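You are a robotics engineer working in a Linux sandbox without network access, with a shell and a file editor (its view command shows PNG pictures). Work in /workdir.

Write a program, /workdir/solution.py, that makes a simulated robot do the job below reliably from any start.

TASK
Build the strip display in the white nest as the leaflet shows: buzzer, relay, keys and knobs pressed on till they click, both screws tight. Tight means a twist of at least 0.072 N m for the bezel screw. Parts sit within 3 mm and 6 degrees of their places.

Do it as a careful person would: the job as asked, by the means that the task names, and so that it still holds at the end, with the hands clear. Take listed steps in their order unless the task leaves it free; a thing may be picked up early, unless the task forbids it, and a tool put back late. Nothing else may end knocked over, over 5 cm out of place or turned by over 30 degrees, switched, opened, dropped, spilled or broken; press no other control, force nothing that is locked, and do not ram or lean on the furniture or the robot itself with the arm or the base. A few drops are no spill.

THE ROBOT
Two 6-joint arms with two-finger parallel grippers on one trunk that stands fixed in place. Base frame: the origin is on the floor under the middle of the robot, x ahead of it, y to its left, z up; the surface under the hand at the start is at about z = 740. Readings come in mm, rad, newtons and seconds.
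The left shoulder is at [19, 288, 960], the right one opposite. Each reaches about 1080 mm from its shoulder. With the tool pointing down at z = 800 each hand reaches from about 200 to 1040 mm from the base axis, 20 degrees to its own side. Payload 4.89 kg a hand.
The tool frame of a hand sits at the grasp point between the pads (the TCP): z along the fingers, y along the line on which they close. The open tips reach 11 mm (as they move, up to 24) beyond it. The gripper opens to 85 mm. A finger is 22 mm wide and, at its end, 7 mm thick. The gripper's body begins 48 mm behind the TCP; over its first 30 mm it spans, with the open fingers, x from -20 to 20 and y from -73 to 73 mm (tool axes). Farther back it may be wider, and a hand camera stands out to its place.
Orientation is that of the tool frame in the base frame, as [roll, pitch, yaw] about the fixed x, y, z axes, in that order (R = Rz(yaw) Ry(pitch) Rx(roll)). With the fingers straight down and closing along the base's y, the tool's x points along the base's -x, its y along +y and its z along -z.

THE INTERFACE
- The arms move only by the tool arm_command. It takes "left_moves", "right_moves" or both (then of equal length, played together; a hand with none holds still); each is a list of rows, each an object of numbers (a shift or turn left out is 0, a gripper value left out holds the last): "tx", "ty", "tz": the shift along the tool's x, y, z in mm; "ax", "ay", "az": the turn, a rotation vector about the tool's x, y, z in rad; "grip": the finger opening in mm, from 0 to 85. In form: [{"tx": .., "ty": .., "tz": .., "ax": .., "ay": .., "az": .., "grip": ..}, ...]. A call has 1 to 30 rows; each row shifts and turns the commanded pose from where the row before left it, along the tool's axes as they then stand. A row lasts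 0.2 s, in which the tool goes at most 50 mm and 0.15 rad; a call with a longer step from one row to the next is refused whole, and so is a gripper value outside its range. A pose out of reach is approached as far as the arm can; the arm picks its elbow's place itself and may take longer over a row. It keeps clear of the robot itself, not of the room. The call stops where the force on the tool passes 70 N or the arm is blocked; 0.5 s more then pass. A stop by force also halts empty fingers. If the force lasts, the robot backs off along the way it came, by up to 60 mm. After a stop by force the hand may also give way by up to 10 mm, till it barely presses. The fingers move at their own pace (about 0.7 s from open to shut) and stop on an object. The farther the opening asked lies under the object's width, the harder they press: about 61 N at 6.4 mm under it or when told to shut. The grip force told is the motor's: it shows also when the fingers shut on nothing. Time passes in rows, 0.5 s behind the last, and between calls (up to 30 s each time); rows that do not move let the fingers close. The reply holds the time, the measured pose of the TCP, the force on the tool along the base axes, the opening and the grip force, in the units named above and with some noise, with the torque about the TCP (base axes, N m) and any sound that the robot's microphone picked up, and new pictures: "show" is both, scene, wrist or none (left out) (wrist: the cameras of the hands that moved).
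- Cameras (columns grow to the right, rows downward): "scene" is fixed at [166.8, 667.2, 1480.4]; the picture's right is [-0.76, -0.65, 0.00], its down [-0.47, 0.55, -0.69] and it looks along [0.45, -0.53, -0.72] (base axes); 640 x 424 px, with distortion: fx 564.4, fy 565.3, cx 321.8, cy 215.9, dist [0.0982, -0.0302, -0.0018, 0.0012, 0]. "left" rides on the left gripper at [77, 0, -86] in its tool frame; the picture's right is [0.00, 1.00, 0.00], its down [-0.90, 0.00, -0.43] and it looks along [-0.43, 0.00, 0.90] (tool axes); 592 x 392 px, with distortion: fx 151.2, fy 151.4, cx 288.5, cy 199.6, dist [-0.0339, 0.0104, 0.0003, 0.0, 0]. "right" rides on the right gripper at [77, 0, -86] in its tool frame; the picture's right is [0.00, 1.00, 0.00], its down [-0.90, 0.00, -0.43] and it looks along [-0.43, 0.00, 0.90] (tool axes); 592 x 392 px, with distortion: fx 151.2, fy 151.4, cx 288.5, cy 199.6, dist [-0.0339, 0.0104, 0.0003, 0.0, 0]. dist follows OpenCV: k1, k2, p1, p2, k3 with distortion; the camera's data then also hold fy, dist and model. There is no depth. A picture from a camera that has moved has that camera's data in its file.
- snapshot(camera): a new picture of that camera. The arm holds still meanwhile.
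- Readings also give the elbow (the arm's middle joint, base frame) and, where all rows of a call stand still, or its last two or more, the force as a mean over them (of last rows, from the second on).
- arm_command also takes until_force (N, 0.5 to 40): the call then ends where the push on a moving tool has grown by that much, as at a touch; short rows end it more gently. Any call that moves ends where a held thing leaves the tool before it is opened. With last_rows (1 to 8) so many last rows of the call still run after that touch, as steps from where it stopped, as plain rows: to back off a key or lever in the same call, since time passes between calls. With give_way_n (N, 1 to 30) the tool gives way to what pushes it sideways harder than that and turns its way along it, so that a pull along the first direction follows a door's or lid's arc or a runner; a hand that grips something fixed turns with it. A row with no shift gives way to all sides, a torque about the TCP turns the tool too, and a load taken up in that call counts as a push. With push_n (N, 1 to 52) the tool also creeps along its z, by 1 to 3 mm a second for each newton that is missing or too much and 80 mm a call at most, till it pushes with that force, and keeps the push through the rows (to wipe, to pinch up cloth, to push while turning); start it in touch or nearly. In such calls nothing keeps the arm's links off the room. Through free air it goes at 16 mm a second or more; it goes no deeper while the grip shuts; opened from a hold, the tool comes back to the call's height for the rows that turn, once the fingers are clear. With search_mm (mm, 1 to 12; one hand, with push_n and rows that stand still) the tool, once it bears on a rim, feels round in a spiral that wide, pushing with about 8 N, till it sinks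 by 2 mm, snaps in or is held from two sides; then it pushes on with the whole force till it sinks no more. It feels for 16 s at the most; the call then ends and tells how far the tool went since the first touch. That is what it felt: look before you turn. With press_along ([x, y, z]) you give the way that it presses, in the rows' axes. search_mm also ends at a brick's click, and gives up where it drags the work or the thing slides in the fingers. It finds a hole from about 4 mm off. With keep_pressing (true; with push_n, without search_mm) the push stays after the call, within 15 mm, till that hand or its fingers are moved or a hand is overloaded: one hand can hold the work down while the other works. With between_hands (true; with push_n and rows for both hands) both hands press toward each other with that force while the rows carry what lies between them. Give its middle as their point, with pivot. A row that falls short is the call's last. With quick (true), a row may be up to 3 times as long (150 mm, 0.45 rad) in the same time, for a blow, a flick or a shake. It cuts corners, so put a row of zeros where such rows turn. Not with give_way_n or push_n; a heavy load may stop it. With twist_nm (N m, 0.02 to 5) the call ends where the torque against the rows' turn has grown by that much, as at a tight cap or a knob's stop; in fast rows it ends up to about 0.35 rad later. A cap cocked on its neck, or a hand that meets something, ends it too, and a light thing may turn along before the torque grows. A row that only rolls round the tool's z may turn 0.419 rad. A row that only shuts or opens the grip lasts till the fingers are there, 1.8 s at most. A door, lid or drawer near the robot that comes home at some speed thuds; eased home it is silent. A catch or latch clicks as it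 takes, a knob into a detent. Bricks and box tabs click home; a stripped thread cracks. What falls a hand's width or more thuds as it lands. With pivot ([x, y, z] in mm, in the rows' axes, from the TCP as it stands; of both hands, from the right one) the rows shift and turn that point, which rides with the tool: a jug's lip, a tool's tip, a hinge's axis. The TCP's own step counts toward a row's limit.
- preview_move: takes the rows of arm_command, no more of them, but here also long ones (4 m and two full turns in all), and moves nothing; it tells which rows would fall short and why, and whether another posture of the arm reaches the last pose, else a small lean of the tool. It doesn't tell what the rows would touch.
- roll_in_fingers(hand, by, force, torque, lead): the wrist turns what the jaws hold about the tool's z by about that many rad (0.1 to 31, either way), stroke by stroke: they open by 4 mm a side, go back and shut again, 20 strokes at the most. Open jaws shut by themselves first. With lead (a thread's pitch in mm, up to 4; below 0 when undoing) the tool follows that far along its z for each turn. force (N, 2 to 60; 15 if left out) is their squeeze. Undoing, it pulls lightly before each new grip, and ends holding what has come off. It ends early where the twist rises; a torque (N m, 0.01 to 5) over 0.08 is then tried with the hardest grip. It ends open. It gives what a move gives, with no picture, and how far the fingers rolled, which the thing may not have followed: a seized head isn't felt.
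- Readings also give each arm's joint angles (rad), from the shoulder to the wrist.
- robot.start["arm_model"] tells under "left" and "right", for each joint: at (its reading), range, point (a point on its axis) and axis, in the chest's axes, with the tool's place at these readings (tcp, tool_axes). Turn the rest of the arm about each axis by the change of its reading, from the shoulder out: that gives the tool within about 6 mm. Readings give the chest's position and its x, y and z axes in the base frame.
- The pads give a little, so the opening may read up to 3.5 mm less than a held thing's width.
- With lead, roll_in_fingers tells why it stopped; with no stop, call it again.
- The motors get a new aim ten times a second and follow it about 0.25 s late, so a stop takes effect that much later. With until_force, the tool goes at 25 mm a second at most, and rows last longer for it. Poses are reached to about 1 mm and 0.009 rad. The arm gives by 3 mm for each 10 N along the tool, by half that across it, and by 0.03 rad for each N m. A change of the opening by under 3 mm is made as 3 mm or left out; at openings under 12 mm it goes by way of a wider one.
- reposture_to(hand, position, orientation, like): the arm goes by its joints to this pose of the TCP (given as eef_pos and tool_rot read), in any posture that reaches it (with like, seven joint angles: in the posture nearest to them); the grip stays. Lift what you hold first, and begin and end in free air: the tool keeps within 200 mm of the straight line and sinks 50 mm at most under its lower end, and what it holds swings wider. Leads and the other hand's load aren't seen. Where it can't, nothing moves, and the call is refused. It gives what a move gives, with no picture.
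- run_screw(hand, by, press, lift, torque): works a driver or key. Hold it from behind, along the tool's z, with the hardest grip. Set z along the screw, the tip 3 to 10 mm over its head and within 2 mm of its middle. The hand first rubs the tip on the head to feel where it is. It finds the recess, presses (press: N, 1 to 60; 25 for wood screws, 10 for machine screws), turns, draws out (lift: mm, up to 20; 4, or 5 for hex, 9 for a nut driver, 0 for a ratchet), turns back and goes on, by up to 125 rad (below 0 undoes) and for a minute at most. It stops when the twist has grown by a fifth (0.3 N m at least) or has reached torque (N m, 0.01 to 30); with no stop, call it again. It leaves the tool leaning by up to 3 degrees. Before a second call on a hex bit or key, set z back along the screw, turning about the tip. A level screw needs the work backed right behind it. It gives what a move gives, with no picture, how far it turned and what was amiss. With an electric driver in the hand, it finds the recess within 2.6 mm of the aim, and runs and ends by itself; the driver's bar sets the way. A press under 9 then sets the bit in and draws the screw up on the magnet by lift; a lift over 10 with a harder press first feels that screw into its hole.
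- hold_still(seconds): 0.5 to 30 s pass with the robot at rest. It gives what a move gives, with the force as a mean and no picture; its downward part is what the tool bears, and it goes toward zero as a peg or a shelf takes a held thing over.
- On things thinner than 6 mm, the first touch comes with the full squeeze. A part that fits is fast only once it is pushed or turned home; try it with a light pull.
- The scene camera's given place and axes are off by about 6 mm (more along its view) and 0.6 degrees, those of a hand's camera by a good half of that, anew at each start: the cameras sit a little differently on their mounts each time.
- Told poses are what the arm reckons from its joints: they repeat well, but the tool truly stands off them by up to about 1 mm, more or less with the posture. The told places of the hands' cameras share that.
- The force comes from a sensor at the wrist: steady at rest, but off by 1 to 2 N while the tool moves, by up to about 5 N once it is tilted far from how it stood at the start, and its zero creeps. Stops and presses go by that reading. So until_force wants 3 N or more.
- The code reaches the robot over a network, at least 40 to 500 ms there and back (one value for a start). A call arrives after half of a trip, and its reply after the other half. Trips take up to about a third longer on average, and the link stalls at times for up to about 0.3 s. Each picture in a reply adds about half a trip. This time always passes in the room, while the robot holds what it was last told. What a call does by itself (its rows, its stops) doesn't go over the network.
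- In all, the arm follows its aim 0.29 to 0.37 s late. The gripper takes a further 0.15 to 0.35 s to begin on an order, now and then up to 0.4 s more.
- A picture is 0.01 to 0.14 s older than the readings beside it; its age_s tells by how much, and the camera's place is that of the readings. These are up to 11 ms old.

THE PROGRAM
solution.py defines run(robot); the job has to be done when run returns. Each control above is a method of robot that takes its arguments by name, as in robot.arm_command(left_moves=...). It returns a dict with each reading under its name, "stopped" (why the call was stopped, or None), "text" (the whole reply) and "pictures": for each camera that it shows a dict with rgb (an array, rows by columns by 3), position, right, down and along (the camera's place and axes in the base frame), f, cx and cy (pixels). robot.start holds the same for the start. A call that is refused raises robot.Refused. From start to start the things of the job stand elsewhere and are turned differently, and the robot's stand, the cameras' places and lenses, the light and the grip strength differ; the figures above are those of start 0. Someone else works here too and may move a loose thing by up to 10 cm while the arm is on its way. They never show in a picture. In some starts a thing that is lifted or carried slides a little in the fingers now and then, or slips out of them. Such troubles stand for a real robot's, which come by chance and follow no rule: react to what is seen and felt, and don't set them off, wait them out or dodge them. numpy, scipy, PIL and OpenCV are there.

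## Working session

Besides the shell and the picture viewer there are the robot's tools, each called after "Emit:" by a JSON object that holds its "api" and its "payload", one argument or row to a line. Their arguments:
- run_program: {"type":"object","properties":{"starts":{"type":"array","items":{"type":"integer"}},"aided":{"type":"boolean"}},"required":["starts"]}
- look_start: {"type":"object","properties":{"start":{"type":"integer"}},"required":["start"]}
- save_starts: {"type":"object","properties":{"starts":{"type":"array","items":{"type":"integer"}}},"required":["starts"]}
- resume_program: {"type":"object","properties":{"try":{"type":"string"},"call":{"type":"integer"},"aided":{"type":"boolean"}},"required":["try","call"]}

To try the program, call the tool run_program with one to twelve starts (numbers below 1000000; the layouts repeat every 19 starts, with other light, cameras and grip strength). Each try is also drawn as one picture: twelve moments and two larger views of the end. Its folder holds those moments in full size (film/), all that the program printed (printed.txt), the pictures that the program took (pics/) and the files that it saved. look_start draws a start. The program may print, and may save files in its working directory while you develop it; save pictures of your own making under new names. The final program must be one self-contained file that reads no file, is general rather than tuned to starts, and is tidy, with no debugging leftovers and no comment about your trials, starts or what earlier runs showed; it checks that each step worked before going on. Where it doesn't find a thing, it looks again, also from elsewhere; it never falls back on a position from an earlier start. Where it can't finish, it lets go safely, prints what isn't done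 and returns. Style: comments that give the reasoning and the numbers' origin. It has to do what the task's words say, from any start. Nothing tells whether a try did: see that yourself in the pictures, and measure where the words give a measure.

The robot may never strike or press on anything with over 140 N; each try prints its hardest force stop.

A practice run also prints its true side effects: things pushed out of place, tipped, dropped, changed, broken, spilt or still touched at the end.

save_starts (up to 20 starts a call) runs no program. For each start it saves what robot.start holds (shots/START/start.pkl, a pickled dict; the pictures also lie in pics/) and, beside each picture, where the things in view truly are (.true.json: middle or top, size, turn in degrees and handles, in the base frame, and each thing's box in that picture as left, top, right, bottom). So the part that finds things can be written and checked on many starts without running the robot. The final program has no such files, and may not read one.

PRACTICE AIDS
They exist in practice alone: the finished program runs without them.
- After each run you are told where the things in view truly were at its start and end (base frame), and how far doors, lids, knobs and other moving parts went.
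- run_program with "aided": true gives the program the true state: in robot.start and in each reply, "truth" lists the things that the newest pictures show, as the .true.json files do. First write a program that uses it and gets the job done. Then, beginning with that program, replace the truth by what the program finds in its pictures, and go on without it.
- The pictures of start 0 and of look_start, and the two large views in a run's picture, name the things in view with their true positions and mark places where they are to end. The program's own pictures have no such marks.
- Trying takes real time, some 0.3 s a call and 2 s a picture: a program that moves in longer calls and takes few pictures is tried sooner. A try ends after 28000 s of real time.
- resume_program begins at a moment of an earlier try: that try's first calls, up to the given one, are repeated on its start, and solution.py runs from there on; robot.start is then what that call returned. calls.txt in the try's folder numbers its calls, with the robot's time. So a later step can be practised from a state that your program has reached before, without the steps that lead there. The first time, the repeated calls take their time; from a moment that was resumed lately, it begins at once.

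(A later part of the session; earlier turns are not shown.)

```bash
cd /workdir; cp -r dev tmp/dev_038; ./lg 038_start85 330 350 220; python3 tc.py 038_start85 332 342 200; cat dev/s6_hands.py
```

```text
#330 find screen [ 0.5 -0.3] 1.0
#330 plan screen ('right', 0.0, (2.2))
#331 take screen [0.14 0.05] 1.0
#334 gap 42.9 43 [ 0.6 0.2 -0.1]
#336 Again, since the screen has left the fingers.
#339 fallen 5 [ 559.69 -159.89 751.11] [0.01 0.34] 0.74 0.74 954
#339 fallen 15 [ 559.65 -159.89 751.12] [0.01 0.34] 0.75 0.75 954
#339 fallen 25 [ 562.92 -159.9 762.26] [ 0.07 -0.24] 0.66 0.66 954
#339 fallen 35 [ 562.97 -160.01 762.38] [ 0.06 -0.24] 0.67 0.67 954
#339 fallen 45 [ 563.28 -160.06 763.45] [ 0.05 -0.26] 0.66 0.66 954
#340 find screen [-1.35 -0.06] 0.86
#340 plan screen None
#340 plan screen None
#340 Again, since the screen can't be gripped where it is.
#341 find screen [ 0.3 -0.03] 0.86
#341 plan screen None
#341 plan screen None
#341 Again, since the screen can't be gripped where it is.
#342 find screen [-0.14 0.12] 0.88
#342 plan screen None
#342 plan screen None
#342 Again, since the screen can't be gripped where it is.
#343 find screen [-0.05 -0.01] 0.88
#343 plan screen None
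#343 plan screen None
#343 Again, since the screen can't be gripped where it is.
#344 find screen [-0.01 -0.24] 0.94
#344 plan screen None
#344 plan screen None
#344 Again, since the screen can't be gripped where it is.
#345 find screen [0.15 0.22] 0.85
#345 plan screen None
#345 plan screen None
#345 Again, since the screen can't be gripped where it is.
#346 find screen [-0.02 -0.31] 0.86
#346 plan screen None
#346 plan screen None
#346 Again, since the screen can't be gripped where it is.
#347 find screen [0.06 0.02] 0.86
#347 plan screen None
#347 plan screen None
#347 Again, since the screen can't be gripped where it is.
#348 find screen [-0.35 0.26] 0.94
#348 plan screen None
#348 plan screen None
#348 Again, since the screen can't be gripped where it is.
#348 Stopped, since it went wrong ten times. Not done: the screen at -19, 0 mm from the strip's middle, and the 6 steps after it.
332 858s r  1   [616.5, -488.8, 781.9] gap 53.2 0.1 F [0.3, 0.8, -1.2] 
333 860s r  8  {'until_force': 6} [616.1, -489.5, 764.4] gap 53.2 0.0 F [0.7, 0.0, -0.2] 
334 862s r  1 [36.0]  [616.1, -489.4, 764.6] gap 42.9 54.0 F [0.6, 0.2, -0.1] 
335 864s r  2   [616.1, -489.6, 780.2] gap 42.9 53.3 F [-0.2, 1.4, -1.1] 
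336 867s r  16   [556.3, -83.6, 830.8] gap 35.9 0.0 F [0.3, 0.2, -0.7] stopped in row 14 (right hand): the held thing left the tool; the commanded pose is now the measured one
337 869s r  7 [85.0]  [617.0, -104.4, 905.7] gap 85.3 0.0 F [0.3, 0.2, -0.6] 
338 871s r  4   [517.4, -34.1, 905.0] gap 85.3 0.1 F [0.7, 1.1, -1.3] 
339 873s r  5   [516.9, -174.2, 906.1] gap 85.3 0.0 F [1.0, 0.9, -1.1] 
340 876s r  4   [558.5, -101.8, 802.7] gap 85.3 0.2 F [-0.3, 0.4, -0.3] 
341 879s r  2   [557.9, -101.2, 802.7] gap 85.3 0.0 F [0.3, 0.5, -0.2] 
342 882s r  5   [529.0, -109.5, 802.2] gap 85.3 0.2 F [0.6, 1.0, -0.7] 
# ----------------------------------------------------------------------------------------------
# Grips
# ----------------------------------------------------------------------------------------------

# A part that stands on its foot: its width between the pads, how high the finger tips stay above its foot, and
# where along its x it may be gripped. The board is gripped by its metal can.
STANDING = {
    "housing": (50.5, 5, (0, -30, 30)), "board": (16, 3.5, (3,)), "screen": (43, 2, (0, -25, 25)),
    "bezel": (58, 10, (0, -50, 50)), "driver": (42, 173, (0,)), "buzzer": (14, 2, (0, -5, 5)),
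    "relay": (13, 2, (0, -4, 4)), "spacer": (12, 4, (0, -5, 5, -7, 7)), "knob": (22.6, 3, (0, -5, 5)),
    **{key: (11, 13, (0, -4, 4)) for key in SWITCHES},
}

# A lying part is set upright by a quarter turn of the hand, from this lean one way to the rest of it the other
# way, where the camera still clears the table.
TILT = math.radians(55)
LEANS = (-0.35, 0.35, -0.55, 0.55, 0.8)     # close to its shoulder, an arm reaches the table only with a leaning hand


@dataclass
class Grip:
    hold: np.ndarray        # the tool's pose in the part's axes
    width: float
    gap: float              # the opening before and after
    cost: float = 0.0


def pinch(width, low, lean=0.0, shift=0.0):
    """The tool's pose over a spot, closing along y and leaning toward x, with the middle of its tips shifted along
    x and their lowest corner that high. The pads are 21.4 mm wide."""
    return at(shift, 0, low + 10.7 * abs(math.sin(lean))) @ pitched(lean) @ DOWN @ at(z=-tip_length(width) - 0.2)


def turns_of(kind):
    """The turns about its z that leave a standing part the same."""
    steps = {"housing": 1, "board": 1, "bezel": 1, "screen": 2, "relay": 2, "driver": 2}.get(kind, 24)
    return [at(yaw=2 * PI * k / steps) for k in range(steps)]


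def footprint(kind, rest):
    """The lowest and the highest corner of the box round a part in that pose."""
    corners = apply(rest, box_points(*SHAPES[kind].bounds, 1000))
    return corners.min(0), corners.max(0)


def plain_grips(thing, awkward=False):
    """Grips from above on a thing as it rests, the better ones first.

    The awkward ones lean, or take a small part endwise or askew; they serve only to move it to a better place."""
    rest = np.eye(4) if thing.upright else LYING[thing.kind]
    start, end = footprint(thing.kind, rest)
    length, width, _ = end - start
    width, low, shifts = STANDING[thing.kind] if thing.upright else (width, 1.2, (0, -6, 6))
    ways = [(at(shift), 0, width, 0, 0.7 * (shift != shifts[0])) for shift in shifts]
    if awkward:
        ways += [(at(shifts[0]), lean, width, 0, 4 * abs(lean)) for lean in LEANS]
    if awkward and thing.radius > 20:
        ways += [(at(share * length), 0, end[1] - start[1], 0, 2) for share in (-0.3, -0.2, 0.2, 0.3)]
    if awkward and thing.radius < 20 and length != width:
        endwise = at((start + end)[0] / 2, yaw=PI / 2)
        ways += [(endwise, lean, length, 0, 2 + 4 * abs(lean)) for lean in (0, *LEANS)]
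        ways += [(endwise @ at(shift), 0, length, 0, 2.5) for shift in (-7, 7)]
        # The pads' edges take its last 7 mm, and turn it straight. A screw's shank is only 4 mm thick, and a pad
        # may ride up on it: that is the last resort.
        for x, side in ((start[0], -1), (end[0], 1)):
            span, cost = (4, 14) if (thing.kind, side) == ("screw", -1) else (width, 4)
            ways += [(at(x - 3.5 * side, yaw=skew) @ at(7.2 * side), 0, span, 8 * abs(skew), cost + 4 * abs(skew))
                     for skew in (0, -0.25, 0.25, -0.5, 0.5)]
    if thing.on_work:       # higher tips keep off what is round it
        ways += [(raised(place, 2.5), *rest_of_way, cost + 0.5) for place, *rest_of_way, cost in ways]
    yaws = (0,) if thing.upright and len(turns_of(thing.kind)) > 1 else (0, PI)
    # Leaning tips reach deepest at one corner, so that corner is brought to 3 mm from the part's middle.
    grips = [Grip(inv(rest) @ place @ at(yaw=yaw) @ pinch(span, low, lean, np.sign(lean) * (3 - 10.7 * math.cos(lean))),
                  span, span + more + spare, cost + 2 * (spare < 10))
             for place, lean, span, more, cost in ways for yaw in yaws for spare in (10, 5)]
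    return sorted(grips, key=lambda grip: grip.cost)


def tilted_grip(kind, standing=False):
    """The grip that turns a lying part upright, or a standing one onto its side. A screw is held by its head.

    On a short part the pads' corners stand out, so that it drops the last 2 or 3 mm."""
    start, end = footprint(kind, LYING[kind])
    width = (end - start)[1]
    hold = inv(LYING[kind]) @ pinch(width, 1, TILT, -7.1 if kind == "screw" else -1.1)
    if standing:
        corner = apply(hold, (10.7, 0, tip_length(width)))[2]
        hold = hold @ at(max(0, 1 - corner) / hold[2, 0])
    return Grip(hold, width, width + 11)


@dataclass
class Plan:
    arm: Arm
    grip: Grip
    start: np.ndarray       # the part's pose, turned so that the grip applies
    goal: np.ndarray
    cost: float


# ----------------------------------------------------------------------------------------------
# Looking, picking up and setting down
# ----------------------------------------------------------------------------------------------

class Hands:
    """The two arms at work in the room. One works at a time, while the other waits at its home."""

    def __init__(self, robot):
        self.robot = robot
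        self.arms = [Arm(robot, "left"), Arm(robot, "right")]
        self.room = Room(self.arms)
        self.troubles, self.chance = 0, np.random.default_rng(0)

    def jitter(self, shape=()):
        """Added to costs: the more troubles a step has had, the more it is tried in other ways."""
        return self.troubles * self.chance.random(shape)

    def by_preference(self):
        return sorted(self.arms, key=lambda arm: (arm.mishaps, arm is not self.arm))

    def go(self, arm, goal, gap=None, look=False, skip=()):
        """Takes the tool to the goal by a clear way, and the fingers to that opening on the way."""
        legs = self.room.route(arm, goal, arm.gap if gap is None else gap, skip)
        if legs is None:
            arm.mishaps += 1
            raise NoWay("no clear way is found")
        if arm is not self.arm:
            self.go(self.arm, self.arm.home)
            self.arm = arm
        up, across, down = legs
        if gap is None or abs(gap - arm.gap) < 2:
            gap = None
        else:
            across += across[-1:] * (6 - len(across))       # the fingers take up to 1.4 s
        return arm.follow(up + across + down, gap, len(up), look)

    def viewpoints(self, arm, point, height, yaws, back, leans):
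        """Clear tool poses from which the camera sees a point, the lower and the nearer ones first."""
        gap, now = arm.gap if arm.load else 85, arm.posture(arm.aim[None])[2]
        turns = heading(-arm.aim[:3, 0]) + np.arange(0, 2 * PI, PI / 6) if yaws is None else yaws
        covers = [thing for thing in self.room.large if thing.distance(point[None])[0] > 0]
        for lift, lean, far in product((0, 25, 55, 100, 160, 230), leans, back):
            eyes = [at(*point[:2], TABLE + height + lift, yaw) @ at(-far * (1 + lift / height)) for yaw in turns]
            tools = np.array([eye @ pitched(lean) @ DOWN @ at(*-arm.mount[:3, 3]) for eye in eyes])
            room = self.room.clearance(arm, tools, gap, travel=True)
            for k in np.argsort(abs(arm.posture(tools)[2] - now) + self.jitter(len(tools))):
                if room[k] > 10 and in_sight(point[None], eyes[k][:3, 3], covers)[0]:
                    yield tools[k], gap

    def look_at(self, point, height=140.0, arms=None, yaws=None, back=(17, 70), leans=(0, -0.45)):
        """A picture of a point, from a camera that stands at least that high over the table, and so far back."""
        for arm in arms or self.by_preference():
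            for tool, gap in islice(self.viewpoints(arm, point, height, yaws, back, leans), 3):
                with suppress(NoWay):
                    self.go(arm, tool, gap, look=True)
                    return arm.view
        raise NoWay("a place can't be looked at")

    def notice(self, view):
        """Takes in what a picture shows. A large patch that nothing explains means that a large thing has moved."""
        places = self.room.see(view)
        for thing in [thing for thing in self.room.large if thing.kind in LARGE]:
            if any(thing.distance(np.r_[place, TABLE][None])[0] < 110 for place in places):
                if place_again(thing, view, self.room.things)[1] < 0.45:
                    self.search(thing.kind, thing.middle)

    def search(self, kind, last):
        """Looks over the table, from where a thing of that kind was last outward, until one shows."""
        places = grid((560, 0), (200, 460), 200, TABLE).reshape(-1, 3) + (0, 60, 0)
        places = [np.r_[last[:2], TABLE]] + sorted((place for place in places if inward(self.room.outline, place) > -20),
                                                   key=lambda place: size(place - last))
        for height in (380,) if kind in LARGE else (240, 180):
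            views = []
            for place in places:
                try:
                    views.append(self.look_at(place, height, back=(50, 120)))
                except NoWay:
                    continue
                if kind in LARGE:
                    thing = self.room.find_large(kind, views, middle=place, half=240)
                else:
                    self.notice(views[-1])
                    thing = self.room.nearest(kind, last)
                if thing:
                    return thing
        return None

    def find_again(self, kind, last):
        """Looks for a large thing that isn't where it was: from three sides round that place, then all over."""
        if kind in STANDING:
            views = []
            for shift in ((50, 0, 0), (-50, 70, 0), (-50, -70, 0)):
                with suppress(NoWay):
                    views.append(self.look_at(np.r_[last[:2], TABLE + 20] + shift, 250))
            self.room.large = [thing for thing in self.room.large if thing.kind != kind]
            thing = find_fallen(kind, views, self.room.things, last)
            if thing:
                return self.room.add(thing)
        self.search(kind, last)

    def find(self, kind, near, arms=None):
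        """A thing of that kind on the table, placed by a picture from close above it."""
        for _ in range(10):
            thing = self.room.nearest(kind, near) or self.search(kind, near)
            if thing is None and self.room.doubts:
                self.room.doubts = []       # there is no other, so the doubted ones get a new chance
                continue
            if thing is None:
                break
            near = thing.middle
            view = self.look_at(near, max(140, 2 * (near[2] - TABLE) + 125), arms)
            if kind in LARGE:
                pose, quality = place_again(thing, view, self.room.things)
                log("  find", kind, (pose - thing.pose)[:2, 3], round(quality, 2))
                if quality < (0.8 if thing.pose[2, 3] == TABLE else 0.6):
                    self.find_again(kind, near)
                    continue
                thing.pose = pose
                self.notice(view)
                return thing
            self.notice(view)
            thing = min((thing for thing in self.room.small if thing.kind == kind and size(thing.middle - near) < 45),
                        key=lambda thing: (thing.hemmed, size(thing.middle - near)), default=None)
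            quality = self.place_small(thing, view) if thing else 0
            if quality > 0.6 or (quality and self.room.doubt(thing)):
                return thing
            if quality:
                self.room.doubts.append((kind, thing.middle))
        raise Trouble(f"no {kind} is found on the table")

    def place_small(self, thing, view):
        """Finds how a small part rests, and gives how well that fits. What fits in no way is noted as a mere lump."""
        best, best_quality = None, 0.0
        covers = [other for other in self.room.things if other is not thing]
        poses = postures(thing.kind, thing.middle, heading(thing.pose[:3, 0 if thing.upright else 2]))
        # From afar, a part is a few pixels wide and any posture fits: then the likeliest one counts.
        enough = 0.8 if size(thing.middle - view.eye) < 220 else 0.55
        # A patch that was partly hidden is off by some mm.
        for pose in (shifted(pose, (x, y, 0)) for pose in poses for x, y in ((0, 0), (4, 0), (-4, 0), (0, 4), (0, -4))):
            pose, quality = place_again(Thing(thing.kind, pose), view, covers)
            if quality > best_quality + 0.05:
                best, best_quality = pose, quality
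            if best_quality > enough:
                break
        log("  find", thing.kind, None if best is None else (best[:3, 3], best[:3, 2]), round(best_quality, 2))
        if best_quality > 0.4:
            thing.pose = best
            return best_quality
        self.room.forget(thing)
        self.room.add(Thing("lump", at(*thing.middle[:2], TABLE), 2 * thing.seen_from))
        return 0

    def costs(self, arm, grip, poses, thing):
        """What speaks against that grip on a part at each of these poses: the less room, the more."""
        tools = np.array(poses) @ grip.hold
        above = np.array([raised(tool, 45) for tool in tools])
        room = np.min([self.room.clearance(arm, tool, gap, [thing])
                       for tool, gap in ((tools, grip.gap), (tools, grip.width), (above, grip.gap))], 0)
        return np.where(room > 0.8, 10 / np.clip(room, 0.8, 10), np.inf), arm.posture(tools)[2]

    def choose(self, thing, grips, goals, then=None, arms=None):
        """The best way to take a thing to one of the goals, where the grip `then` has to suit it too. Or None."""
        starts = [thing.pose @ turn for turn in (turns_of(thing.kind) if thing.upright else [np.eye(4)])]
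        best = None
        for arm in arms or self.by_preference():
            now = arm.posture(arm.aim[None])[2]
            later = self.costs(arm, then, goals, thing)[0] - 1 if then else np.zeros(len(goals))
            for grip in grips:
                fixed = grip.cost + 1.5 * (arm is not self.arm) + 3 * arm.mishaps + self.jitter()
                if best and fixed + 2 >= best.cost - 0.5:
                    continue
                first, first_roll = self.costs(arm, grip, starts, thing)
                if np.isinf(first).all():
                    continue
                last, last_roll = self.costs(arm, grip, goals, thing)
                # Earlier goals are liked a little better, and so are short turns of the wrist.
                cost = (fixed + (first + 0.12 * abs(first_roll - now))[:, None] + last + later
                        + np.linspace(0, 0.2, len(goals)) + 0.12 * abs(first_roll[:, None] - last_roll))
                cost += self.jitter(cost.shape) / 2
                i, j = np.unravel_index(cost.argmin(), cost.shape)
                if cost[i, j] < (best.cost if best else np.inf):
                    best = Plan(arm, grip, starts[i], goals[j], cost[i, j])
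        log("  plan", thing.kind, best and (best.arm.side, round(best.grip.cost, 1), round(best.cost, 1)))
        return best

    def take(self, thing, plan):
        """Picks a thing up as planned, after a second look from just above it: it may have been moved."""
        arm, grip = plan.arm, plan.grip
        thing.pose = plan.start
        for _ in range(3):
            tool = thing.pose @ grip.hold
            self.go(arm, raised(tool, 60 if thing.kind == "driver" else 20), grip.gap, look=True, skip=[thing])
            pose, quality = place_again(thing, arm.view, self.room.things)
            if thing.on_work:
                pose, quality = thing.pose, 1       # on the work, its edges are lost among the others
            if thing.kind == "screw" and size((pose - thing.pose)[:3, 3]) < 5:
                pose = thing.pose                   # the view from above is the truer
            if thing.upright and len(turns_of(thing.kind)) > 4:
                pose[:3, :3] = thing.pose[:3, :3]   # a round part tells no turn
            moved = size((pose @ grip.hold - tool)[:3, 3] if thing.radius > 20 else (pose - thing.pose)[:3, 3])
            log("  take", thing.kind, (pose - thing.pose)[:2, 3], round(quality, 2))
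            if moved > 8 or quality < 0.3:
                raise Trouble(f"the {thing.kind} isn't where it was")
            thing.pose, tool = pose, pose @ grip.hold
            if moved < 3:
                break
        else:
            raise Trouble(f"the {thing.kind} doesn't lie still")
        arm.move(raised(tool, 18), 8)
        tilted = tool[2, 2] > -0.7
        touched = arm.move(raised(tool, 3 * tilted), 2.5, until_force=6)
        if tilted and not touched:
            # A leaning hand's height is known to a millimetre only, and that would become the part's error
            # sideways: the table itself is the measure.
            touched = arm.feel_down(6.5, 5)
            log("  table", arm.pose[2, 3] - tool[2, 3] + 1, touched, arm.force)
            if abs(arm.pose[2, 3] - tool[2, 3] + 1) < 2:
                thing.pose, touched = raised(thing.pose, arm.pose[2, 3] - tool[2, 3] + 1), False
                arm.move(thing.pose @ grip.hold)
        if touched and arm.pose[2, 3] > tool[2, 3] + 1.5:
            raise Trouble(f"the fingers met something beside the {thing.kind}")
        # 6.4 mm under the width gives the full grip; the housing's thin walls get two thirds of it.
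        arm.rest(grip=grip.width - (5.5 if thing.kind == "housing" else 7))
        log("  gap", arm.gap, grip.width, arm.force)
        if not -3.5 < arm.gap - grip.width < 2.5:
            arm.rest(grip=grip.gap)
            raise Trouble(f"the fingers didn't shut on the {thing.kind}")
        hold = inv(arm.pose) @ thing.pose
        hold[1, 3] -= apply(hold, grip.hold[:3, 3])[1]      # the pads draw the part to their middle
        self.room.forget(thing)
        arm.load, arm.hold, thing.pose = thing, hold, arm.pose @ hold
        arm.rise(80 if thing.kind == "driver" else 16, 8)

    def release(self, arm, gap):
        """Opens the fingers. Gives what they held."""
        thing, arm.load = arm.load, None
        arm.rest(grip=gap)
        return thing

    def set_down(self, arm, goal, gap):
        """Sets the load down on the table at that pose."""
        self.go(arm, raised(goal @ inv(arm.hold), 14))
        arm.feel_down(18)
        log("  down", arm.load.kind, arm.load.pose[:3, 3] - goal[:3, 3], arm.force)
        if arm.load.pose[2, 3] > goal[2, 3] + 8:        # up to that, the load has merely slid down in the fingers
            self.room.add(Thing("lump", at(*goal[:2, 3], TABLE), np.inf))
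            raise Trouble("something lies in the way")
        thing = self.release(arm, gap)
        thing.pose, thing.seen_from = goal, np.inf
        self.room.add(thing)
        return thing

    def table_goals(self, thing, upright):
        """Poses at free places on the table for a thing, standing or lying."""
        near = (thing.middle + self.room.get("nest").middle) / 2
        spots = self.room.free_spots(near, 25 + 0.3 * thing.radius)
        spots = np.vstack([spots[:4], spots[4:100:12]])
        goals = [at(*spot, TABLE, yaw) @ (np.eye(4) if upright else LYING[thing.kind])
                 for spot in spots for yaw in np.arange(0, 2 * PI, PI / 4)]
        foot = box_points(*thing.shape.bounds, 12)
        others = [other for other in self.room.things if other is not thing]
        return [goal for goal in goals if thing.radius < 20 or (
            inward(self.room.outline, apply(goal, foot)).min() > 5
            and all(other.distance(apply(goal, foot)).min() > 10 for other in others))]

    def move_aside(self, thing):
        """Takes a thing that can't be gripped as it should to a place where it can."""
        goals = self.table_goals(thing, thing.upright)
        then = plain_grips(thing)[0] if thing.upright else tilted_grip(thing.kind)
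        plan = self.choose(thing, plain_grips(thing, True), goals, then) if goals else None
        if plan is None:
            raise Trouble(f"the {thing.kind} can't be gripped where it is")
        self.take(thing, plan)
        return self.set_down(plan.arm, plan.goal, plan.grip.gap)

    def foot_dimple(self, thing):
        """How plainly a bore shows in a lying part's foot. None where that can't be looked at."""
        try:
            view = self.look_at(apply(thing.pose, (0, 0, -3)), 72, yaws=[heading(thing.pose[:3, 2])], back=(58,), leans=(-0.5, 0))
        except NoWay:
            return None
        thing.pose = place_again(thing, view, self.room.things)[0]
        covers = [other for other in self.room.things if other is not thing]
        plain = view.shows(apply(thing.pose, grid((0, 0), 3, 6, 0).reshape(-1, 3)), covers, 0).all()
        log("  bore", round(dimple(view, thing.pose, BORED[thing.kind]), 2), view.eye[2] - TABLE, plain)
        return dimple(view, thing.pose, BORED[thing.kind]) if plain and size(thing.middle - view.eye) < 190 else None

    def stand_up(self, thing):
        """Sets a lying part on its foot, or first moves it to where that can be done. Gives the part."""
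        if thing.kind in BORED:
            flip = inv(LYING[thing.kind]) @ at(yaw=PI) @ LYING[thing.kind]
            dimples = []
            for _ in range(2):
                thing.pose = thing.pose @ flip
                dimples.append(self.foot_dimple(thing))
                if (dimples[-1] or 0) > 0.3:        # closed ends stay under half of that
                    break
            else:
                other, this = (0.15 if found is None else found for found in dimples)
                if None in dimples and abs(other - this) < 0.1:
                    return self.move_aside(thing)
                if other > this:
                    thing.pose = thing.pose @ flip
        plan = self.choose(thing, [tilted_grip(thing.kind)], self.table_goals(thing, True))
        if plan is None or inward(self.room.outline, thing.middle) < 20:
            return self.move_aside(thing)
        self.take(thing, plan)
        return self.set_down(plan.arm, plan.goal, plan.grip.gap)

    def upside_down(self, thing):
        """Whether the last picture shows a bore in a standing part's top."""
        if thing.kind not in BORED:
            return False
        found = dimple(self.arm.view, thing.pose @ at(z=thing.shape.bounds[1][2]), BORED[thing.kind])
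        log("  top", thing.kind, round(found, 2))
        return found > 0.25

    def lay_down(self, thing):
        """Lays a standing part on its side. Gives the part."""
        plan = self.choose(thing, [tilted_grip(thing.kind, True)], self.table_goals(thing, False))
        if plan is None:
            return self.move_aside(thing)
        self.take(thing, plan)
        return self.set_down(plan.arm, plan.goal, plan.grip.gap)

    def fetch(self, kind, goals):
        """Picks up a part of that kind so that it can go to one of the goals. Gives the plan."""
        near, arms = goals[0][:3, 3], None
        for _ in range(10):
            thing = self.find(kind, near, arms)
            failed_here = self.troubles and self.room.doubt(thing) and thing.radius < 20
            self.room.doubts.append((kind, thing.middle))       # this stays if a trouble comes between
            arms = None
            if failed_here:
                thing = self.move_aside(thing)
            elif not thing.upright and kind != "screw":
                thing = self.stand_up(thing)
            elif self.upside_down(thing):
                thing = self.lay_down(thing)
            else:
                plan = self.choose(thing, plain_grips(thing) if thing.upright else [tilted_grip(kind)], goals)
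                if plan is None or (kind == "screw" and inward(self.room.outline, thing.middle) < 20):
                    thing = self.move_aside(thing)
                elif plan.arm is not self.arm:
                    arms = [plan.arm, self.arm]       # each arm places a thing best by its own camera
                else:
                    self.take(thing, plan)
                    self.room.doubts.pop()
                    return plan
            self.room.doubts.pop()
            near = thing.middle
        raise Trouble(f"the {kind} didn't come to lie as it should")
```

View /workdir/runs/038_start85/film.png

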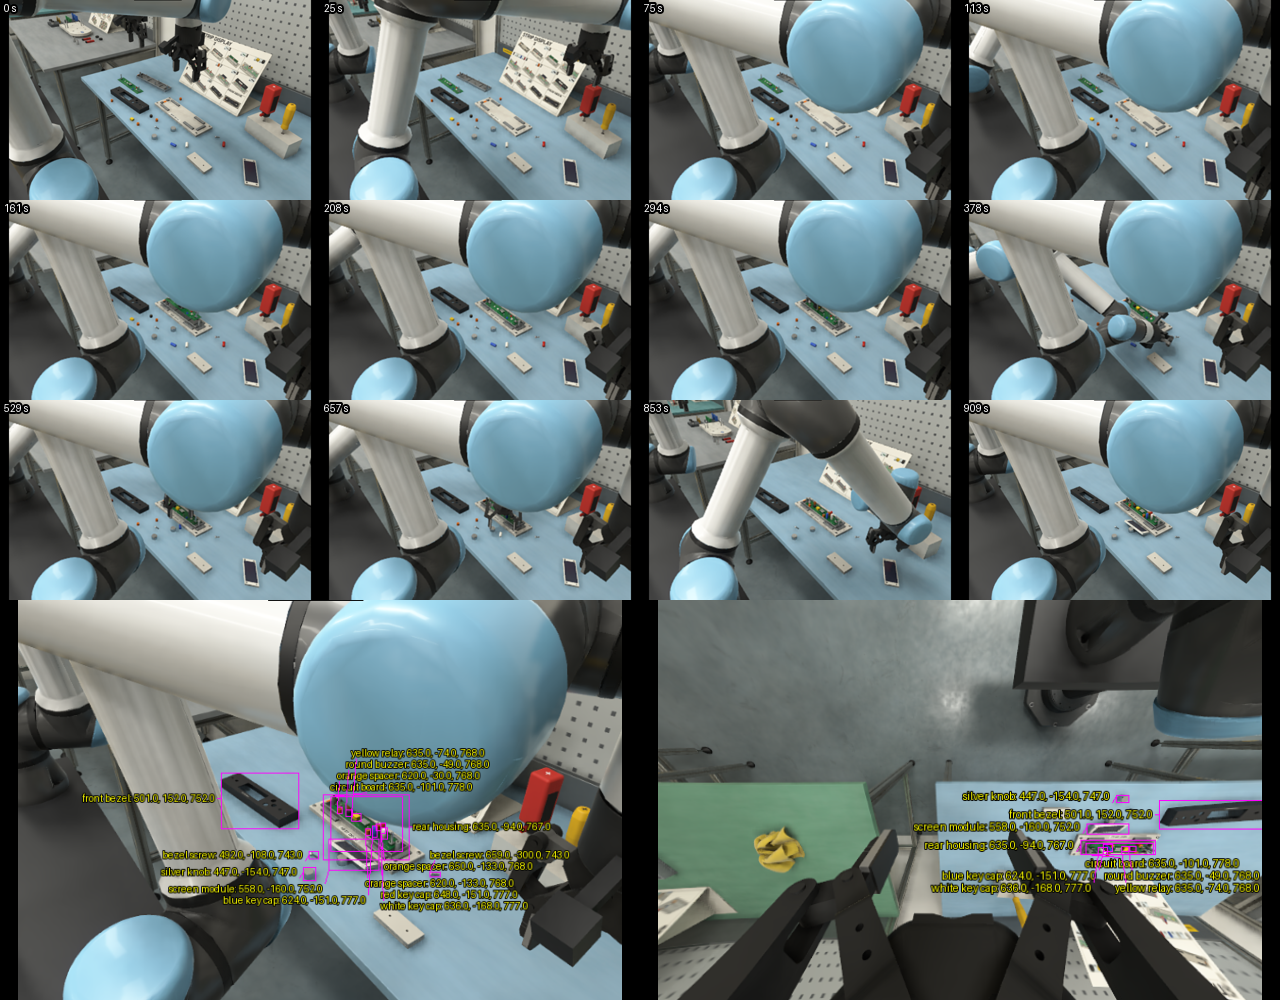

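```bash
cd /workdir && rm -f tmp/o.png; cat tmp/pics.py | head -30; python3 tmp/pics.py 038_start85:337:150,40,450,260:2 038_start85:338:150,40,450,260:2 038_start85:340:150,40,450,260:2 038_start85:343:150,40,450,260:2; ls -la tmp/o.png; cat dev/s5_room.py; sed -n 1,400p dev/s3_find.py | grep -n "def "
```

```text
"pics.py run:call:x0,y0,x1,y1:zoom ... -> tmp/o.png with model overlay (append :r for raw)"
exec(open('/workdir/dev/off2.py').read())
ims=[]
for a in sys.argv[1:]:
    f=a.split(':'); s=St(f[0],int(f[1])); roi=tuple(map(int,f[2].split(','))) if len(f)>2 and f[2] else None; z=float(f[3]) if len(f)>3 else 1
    im=draw(s.view,[] if f[-1]=='r' else s.things,z,roi,s.things); cv2.putText(im,f[0][4:]+':'+f[1],(4,16),0,.55,(0,255,255),2); ims.append(im)
rows=[[]]
for im in ims:
    if sum(i.shape[1] for i in rows[-1])+im.shape[1]>1800: rows.append([])
    rows[-1].append(im)
W=max(sum(i.shape[1] for i in r) for r in rows); out=[]
for r in rows:
    H=max(i.shape[0] for i in r); r=np.hstack([np.pad(i,((0,H-i.shape[0]),(0,0),(0,0))) for i in r]); out.append(np.pad(r,((0,0),(0,W-r.shape[1]),(0,0))))
cv2.imwrite('/workdir/tmp/o.png',np.vstack(out))
-rw-r--r-- 1 agent agent 1558325 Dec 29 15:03 tmp/o.png
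# ----------------------------------------------------------------------------------------------
# The room: what stands where, and ways through it
# ----------------------------------------------------------------------------------------------

ROOMY = 30.0        # a clearance counts up to this


class Room:
    def __init__(self, arms):
        self.arms, self.outline = arms, None
        self.large, self.small, self.built = [], [], []     # built: the nest and what is in it
        self.doubts = []        # (kind, place) wherever such a thing fitted badly or couldn't be taken

    @property
    def things(self):
        return self.large + self.small + self.built + [arm.load for arm in self.arms if arm.load]

    def get(self, kind):
        return next((thing for thing in self.built + self.large if thing.kind == kind), None)

    def forget(self, thing):
        for group in (self.large, self.small, self.built):
            if thing in group:
                group.remove(thing)

    def doubt(self, thing):
        return sum(kind == thing.kind and size(place - thing.middle) < 25 for kind, place in self.doubts)

    def nearest(self, kind, point):
        """The nearest of the surest things of that kind, or None. A small one that is doubted twice doesn't count."""
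        things = [thing for thing in self.large + [thing for thing in self.small if self.doubt(thing) < 2] if thing.kind == kind]
        return min(things, key=lambda thing: (self.doubt(thing), thing.hemmed, size(thing.middle - point)), default=None)

    def add(self, thing):
        """Notes a thing as resting on the table."""
        (self.small if thing.radius < 20 else self.large).append(thing)
        if thing.kind == "block" and not any(other.kind == "driver" for other in self.things):
            self.large.append(Thing("driver", thing.pose @ at(-DRIVER_X, 0, DRIVER_TIP)))

    def find_large(self, kind, views, **area):
        """Notes a large thing anew from these pictures; gives it, or None where they don't show it."""
        for old in [thing for thing in self.large if thing.kind == kind or (kind, thing.kind) == ("block", "driver")]:
            self.forget(old)
        thing = find_large(kind, views, self.things, self.outline, **area)
        if thing:
            self.add(thing)
        return thing

    def see(self, view):
        """Brings the small things that the picture shows up to date. Gives the places of strange patches."""
        solid = [thing for thing in self.things if thing not in self.small]
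        spots = [spot for spot in find_spots(view, solid, self.outline)
                 if view.slant(np.r_[spot.place, TABLE]) < 1.1 and size(spot.place) < 900]
        for thing in list(self.small):
            rim = np.r_[thing.middle[:2], TABLE] + [(9, 0, 0), (-9, 0, 0), (0, 9, 0), (0, -9, 0)]
            # A screw's shank is under two pixels wide from farther than 300 mm.
            plain = (size(thing.middle - view.eye) < (300 if thing.kind == "screw" else 600) and view.slant(rim).max() < 1
                     and view.shows(rim, [other for other in self.things if other is not thing]).all())
            if plain and not any(size(spot.place - thing.middle[:2]) < 14 for spot in spots):
                self.small.remove(thing)
        fresh = []
        for spot in sorted(spots, key=lambda spot: -spot.length * spot.width):
            if spot.kind is None or any(size(spot.place - other.middle[:2]) < other.radius + 2 for other in fresh):
                continue
            distance = size(np.r_[spot.place, TABLE] - view.eye) * (3 if spot.cut > 0.1 else 1)
            old = [other for other in self.small if size(spot.place - other.middle[:2]) < 14 and other not in fresh]
            if any(distance > 1.4 * other.seen_from for other in old):
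                fresh += old        # a better picture has placed it
                continue
            poses = postures(spot.kind, spot.place, spot.yaw)
            standing = spot.kind in SWITCHES and spot.length < 18
            fresh.append(Thing(spot.kind, poses[-1 if standing else 0], distance, spot.cut > 0.1))
            self.small = [other for other in self.small if other not in old] + fresh[-1:]
        log("   see", [(s.kind, *s.place.round().tolist(), round(s.length), round(s.width)) for s in spots if s.kind or s.strange])
        return [spot.place for spot in spots if spot.strange]

    def clearance(self, arm, poses, gap, skip=(), travel=False, spare=0.0):
        """For each tool pose, how far hand and arm stay from everything; -1 where the pose is out of reach.

        In travel the load counts too, and the finger tips have to keep off the table like all the rest."""
        poses, balls = np.array(poses), hand_balls(round(gap))
        reach, links, _ = arm.posture(poses)
        easy = reach > spare
        least = np.where(easy, ROOMY, -1.0)
        poses, links = poses[easy], links[easy]
        if travel and arm.load:
            points = apply(arm.hold, box_points(*arm.load.shape.bounds, 10))
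            balls = np.vstack([balls, np.c_[points, np.zeros(len(points))]])
        centres = np.concatenate([balls[:, :3] @ poses[:, :3, :3].transpose(0, 2, 1) + poses[:, None, :3, 3], links], 1)
        radii = np.r_[balls[:, 3], np.full(links.shape[1], LINK_RADIUS)]
        tips = np.r_[balls[:, 2] > -5, np.zeros(links.shape[1], bool)] & (not travel)
        room = np.where(tips, ROOMY, centres[..., 2] - radii - TABLE - (8 if travel else 0))
        # A wall rises behind the table, and the robot's own plate ends at x = 197, z = 800.
        room = np.minimum(room, self.outline[:, 2][self.outline[:, 0].argmax()] - centres[..., 0] - radii)
        room = np.minimum(room, np.maximum(centres[..., 0] - 200, centres[..., 2] - 805) - radii)
        for thing in self.large + self.small + self.built:
            if thing in skip:
                continue
            corners = thing.corners
            rows = np.flatnonzero(box_distance(poses[:, :3, 3], corners.min(0), corners.max(0))
                                  < (900 if corners[:, 2].max() > TABLE + 60 else 330))
            i, j = np.nonzero(centres[rows, :, 2] - radii < corners[:, 2].max() + ROOMY)
            i = rows[i]
            close = box_distance(centres[i, j], corners.min(0), corners.max(0)) - radii[j] < ROOMY
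            i, j = i[close], j[close]
            room[i, j] = np.minimum(room[i, j], thing.distance(centres[i, j]) - radii[j])
        least[easy] = np.minimum(room.min(1, initial=ROOMY), ROOMY)
        return least

    def direct_route(self, arm, start, goal, gap, skip):
        """The tool poses of a way, in three legs: up, across as low as is clear, down. Or None."""
        gaps = {round(gap), round(arm.gap)}
        spare = min(arm.posture(start[None])[0][0], 0) - 6      # last corrections may have led past the easy reach
        for floor in (45, 60, 75, 90, 110, 135, 170, 210, 250, 290, 330):
            first, last = (raised(pose, max(0, TABLE + floor - pose[2, 3])) for pose in (start, goal))
            for extra in (0, 2 * PI, -2 * PI):
                across = np.array([first] + poses_between(first, last, 15, 0.047, extra))
                if (abs(np.diff(arm.posture(across)[2])).max() > 1      # the last joint would pass its stop
                        or any(self.clearance(arm, across, g, skip, True, spare).min() < 12 for g in gaps)):
                    continue
                # The arm follows a third of a second late: a row of rest at a corner keeps it from cutting that.
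                up = poses_between(start, first, 30) + [first] if first[2, 3] > start[2, 3] + 1 else []
                down = [last] + poses_between(last, goal, 30) if last[2, 3] > goal[2, 3] else []
                if not down or self.clearance(arm, down, gap, skip, bool(arm.load), spare).min() > 0:
                    return up, poses_between(first, last, extra_roll=extra), down
        return None

    def route(self, arm, goal, gap, skip=()):
        """A way from the arm's aim. Round the robot's trunk or a tall thing, it leads over the middle of its side."""
        legs = self.direct_route(arm, arm.aim, goal, gap, skip)
        if legs:
            return legs
        via = at(560, 210 * arm.sign, 1045) @ DOWN
        second = self.direct_route(arm, via, goal, gap, skip)
        first = second and self.direct_route(arm, arm.aim, via, arm.gap, skip)
        return first and (sum(first, []) + [via] + second[0], *second[1:])

    def free_spots(self, near, reach):
        """Places on the table with that much room round them, those nearest to a point first."""
        points = grid((600, 0), (400, 480), 20, TABLE + 1).reshape(-1, 3)
        room = inward(self.outline, points)
        for thing in self.large + self.small + self.built:
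            # The hand is wider than its fingers, so tall things take more room.
            room = np.minimum(room, thing.distance(points) - (60 if thing.middle[2] > TABLE + 40 else 0))
        points, room = points[room > reach], room[room > reach]
        return points[np.argsort(size(points[:, :2] - near[:2]) - 3 * np.minimum(room, reach + 30))][:, :2]


21:def bareness(tint):
26:def likeness(tint, colour):
30:def shows_colour(tint, colour):
36:def find_table(views):
49:def inward(outline, points):
54:def best_places(layers, cells, period):
69:def marks_match(thing, views):
76:def find_large(kind, views, known, outline, middle=(620, 0), half=(420, 680)):
84:    def outside(p):     # of the leaflet, only the foot of the face counts
87:    def ring(p):
113:def find_fallen(kind, views, known, middle):
119:    def outside(p):
143:def find_stray(kind, pairs, nest):
146:    def changed(pair, points):
162:    def misfit(pose):
166:    def refined(pose):
188:    def kind(self):
208:    def strange(self):
213:def hull_of(bare):
219:def find_spots(view, known, outline):
237:    def spread_from(seed, where):
260:def place_screw(view, spot, covers):
278:    def outline_of(values):
284:    def misfit(values):
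289:    def refined(yaw):
302:def place_again(thing, view, covers):
313:def postures(kind, place, yaw):
```

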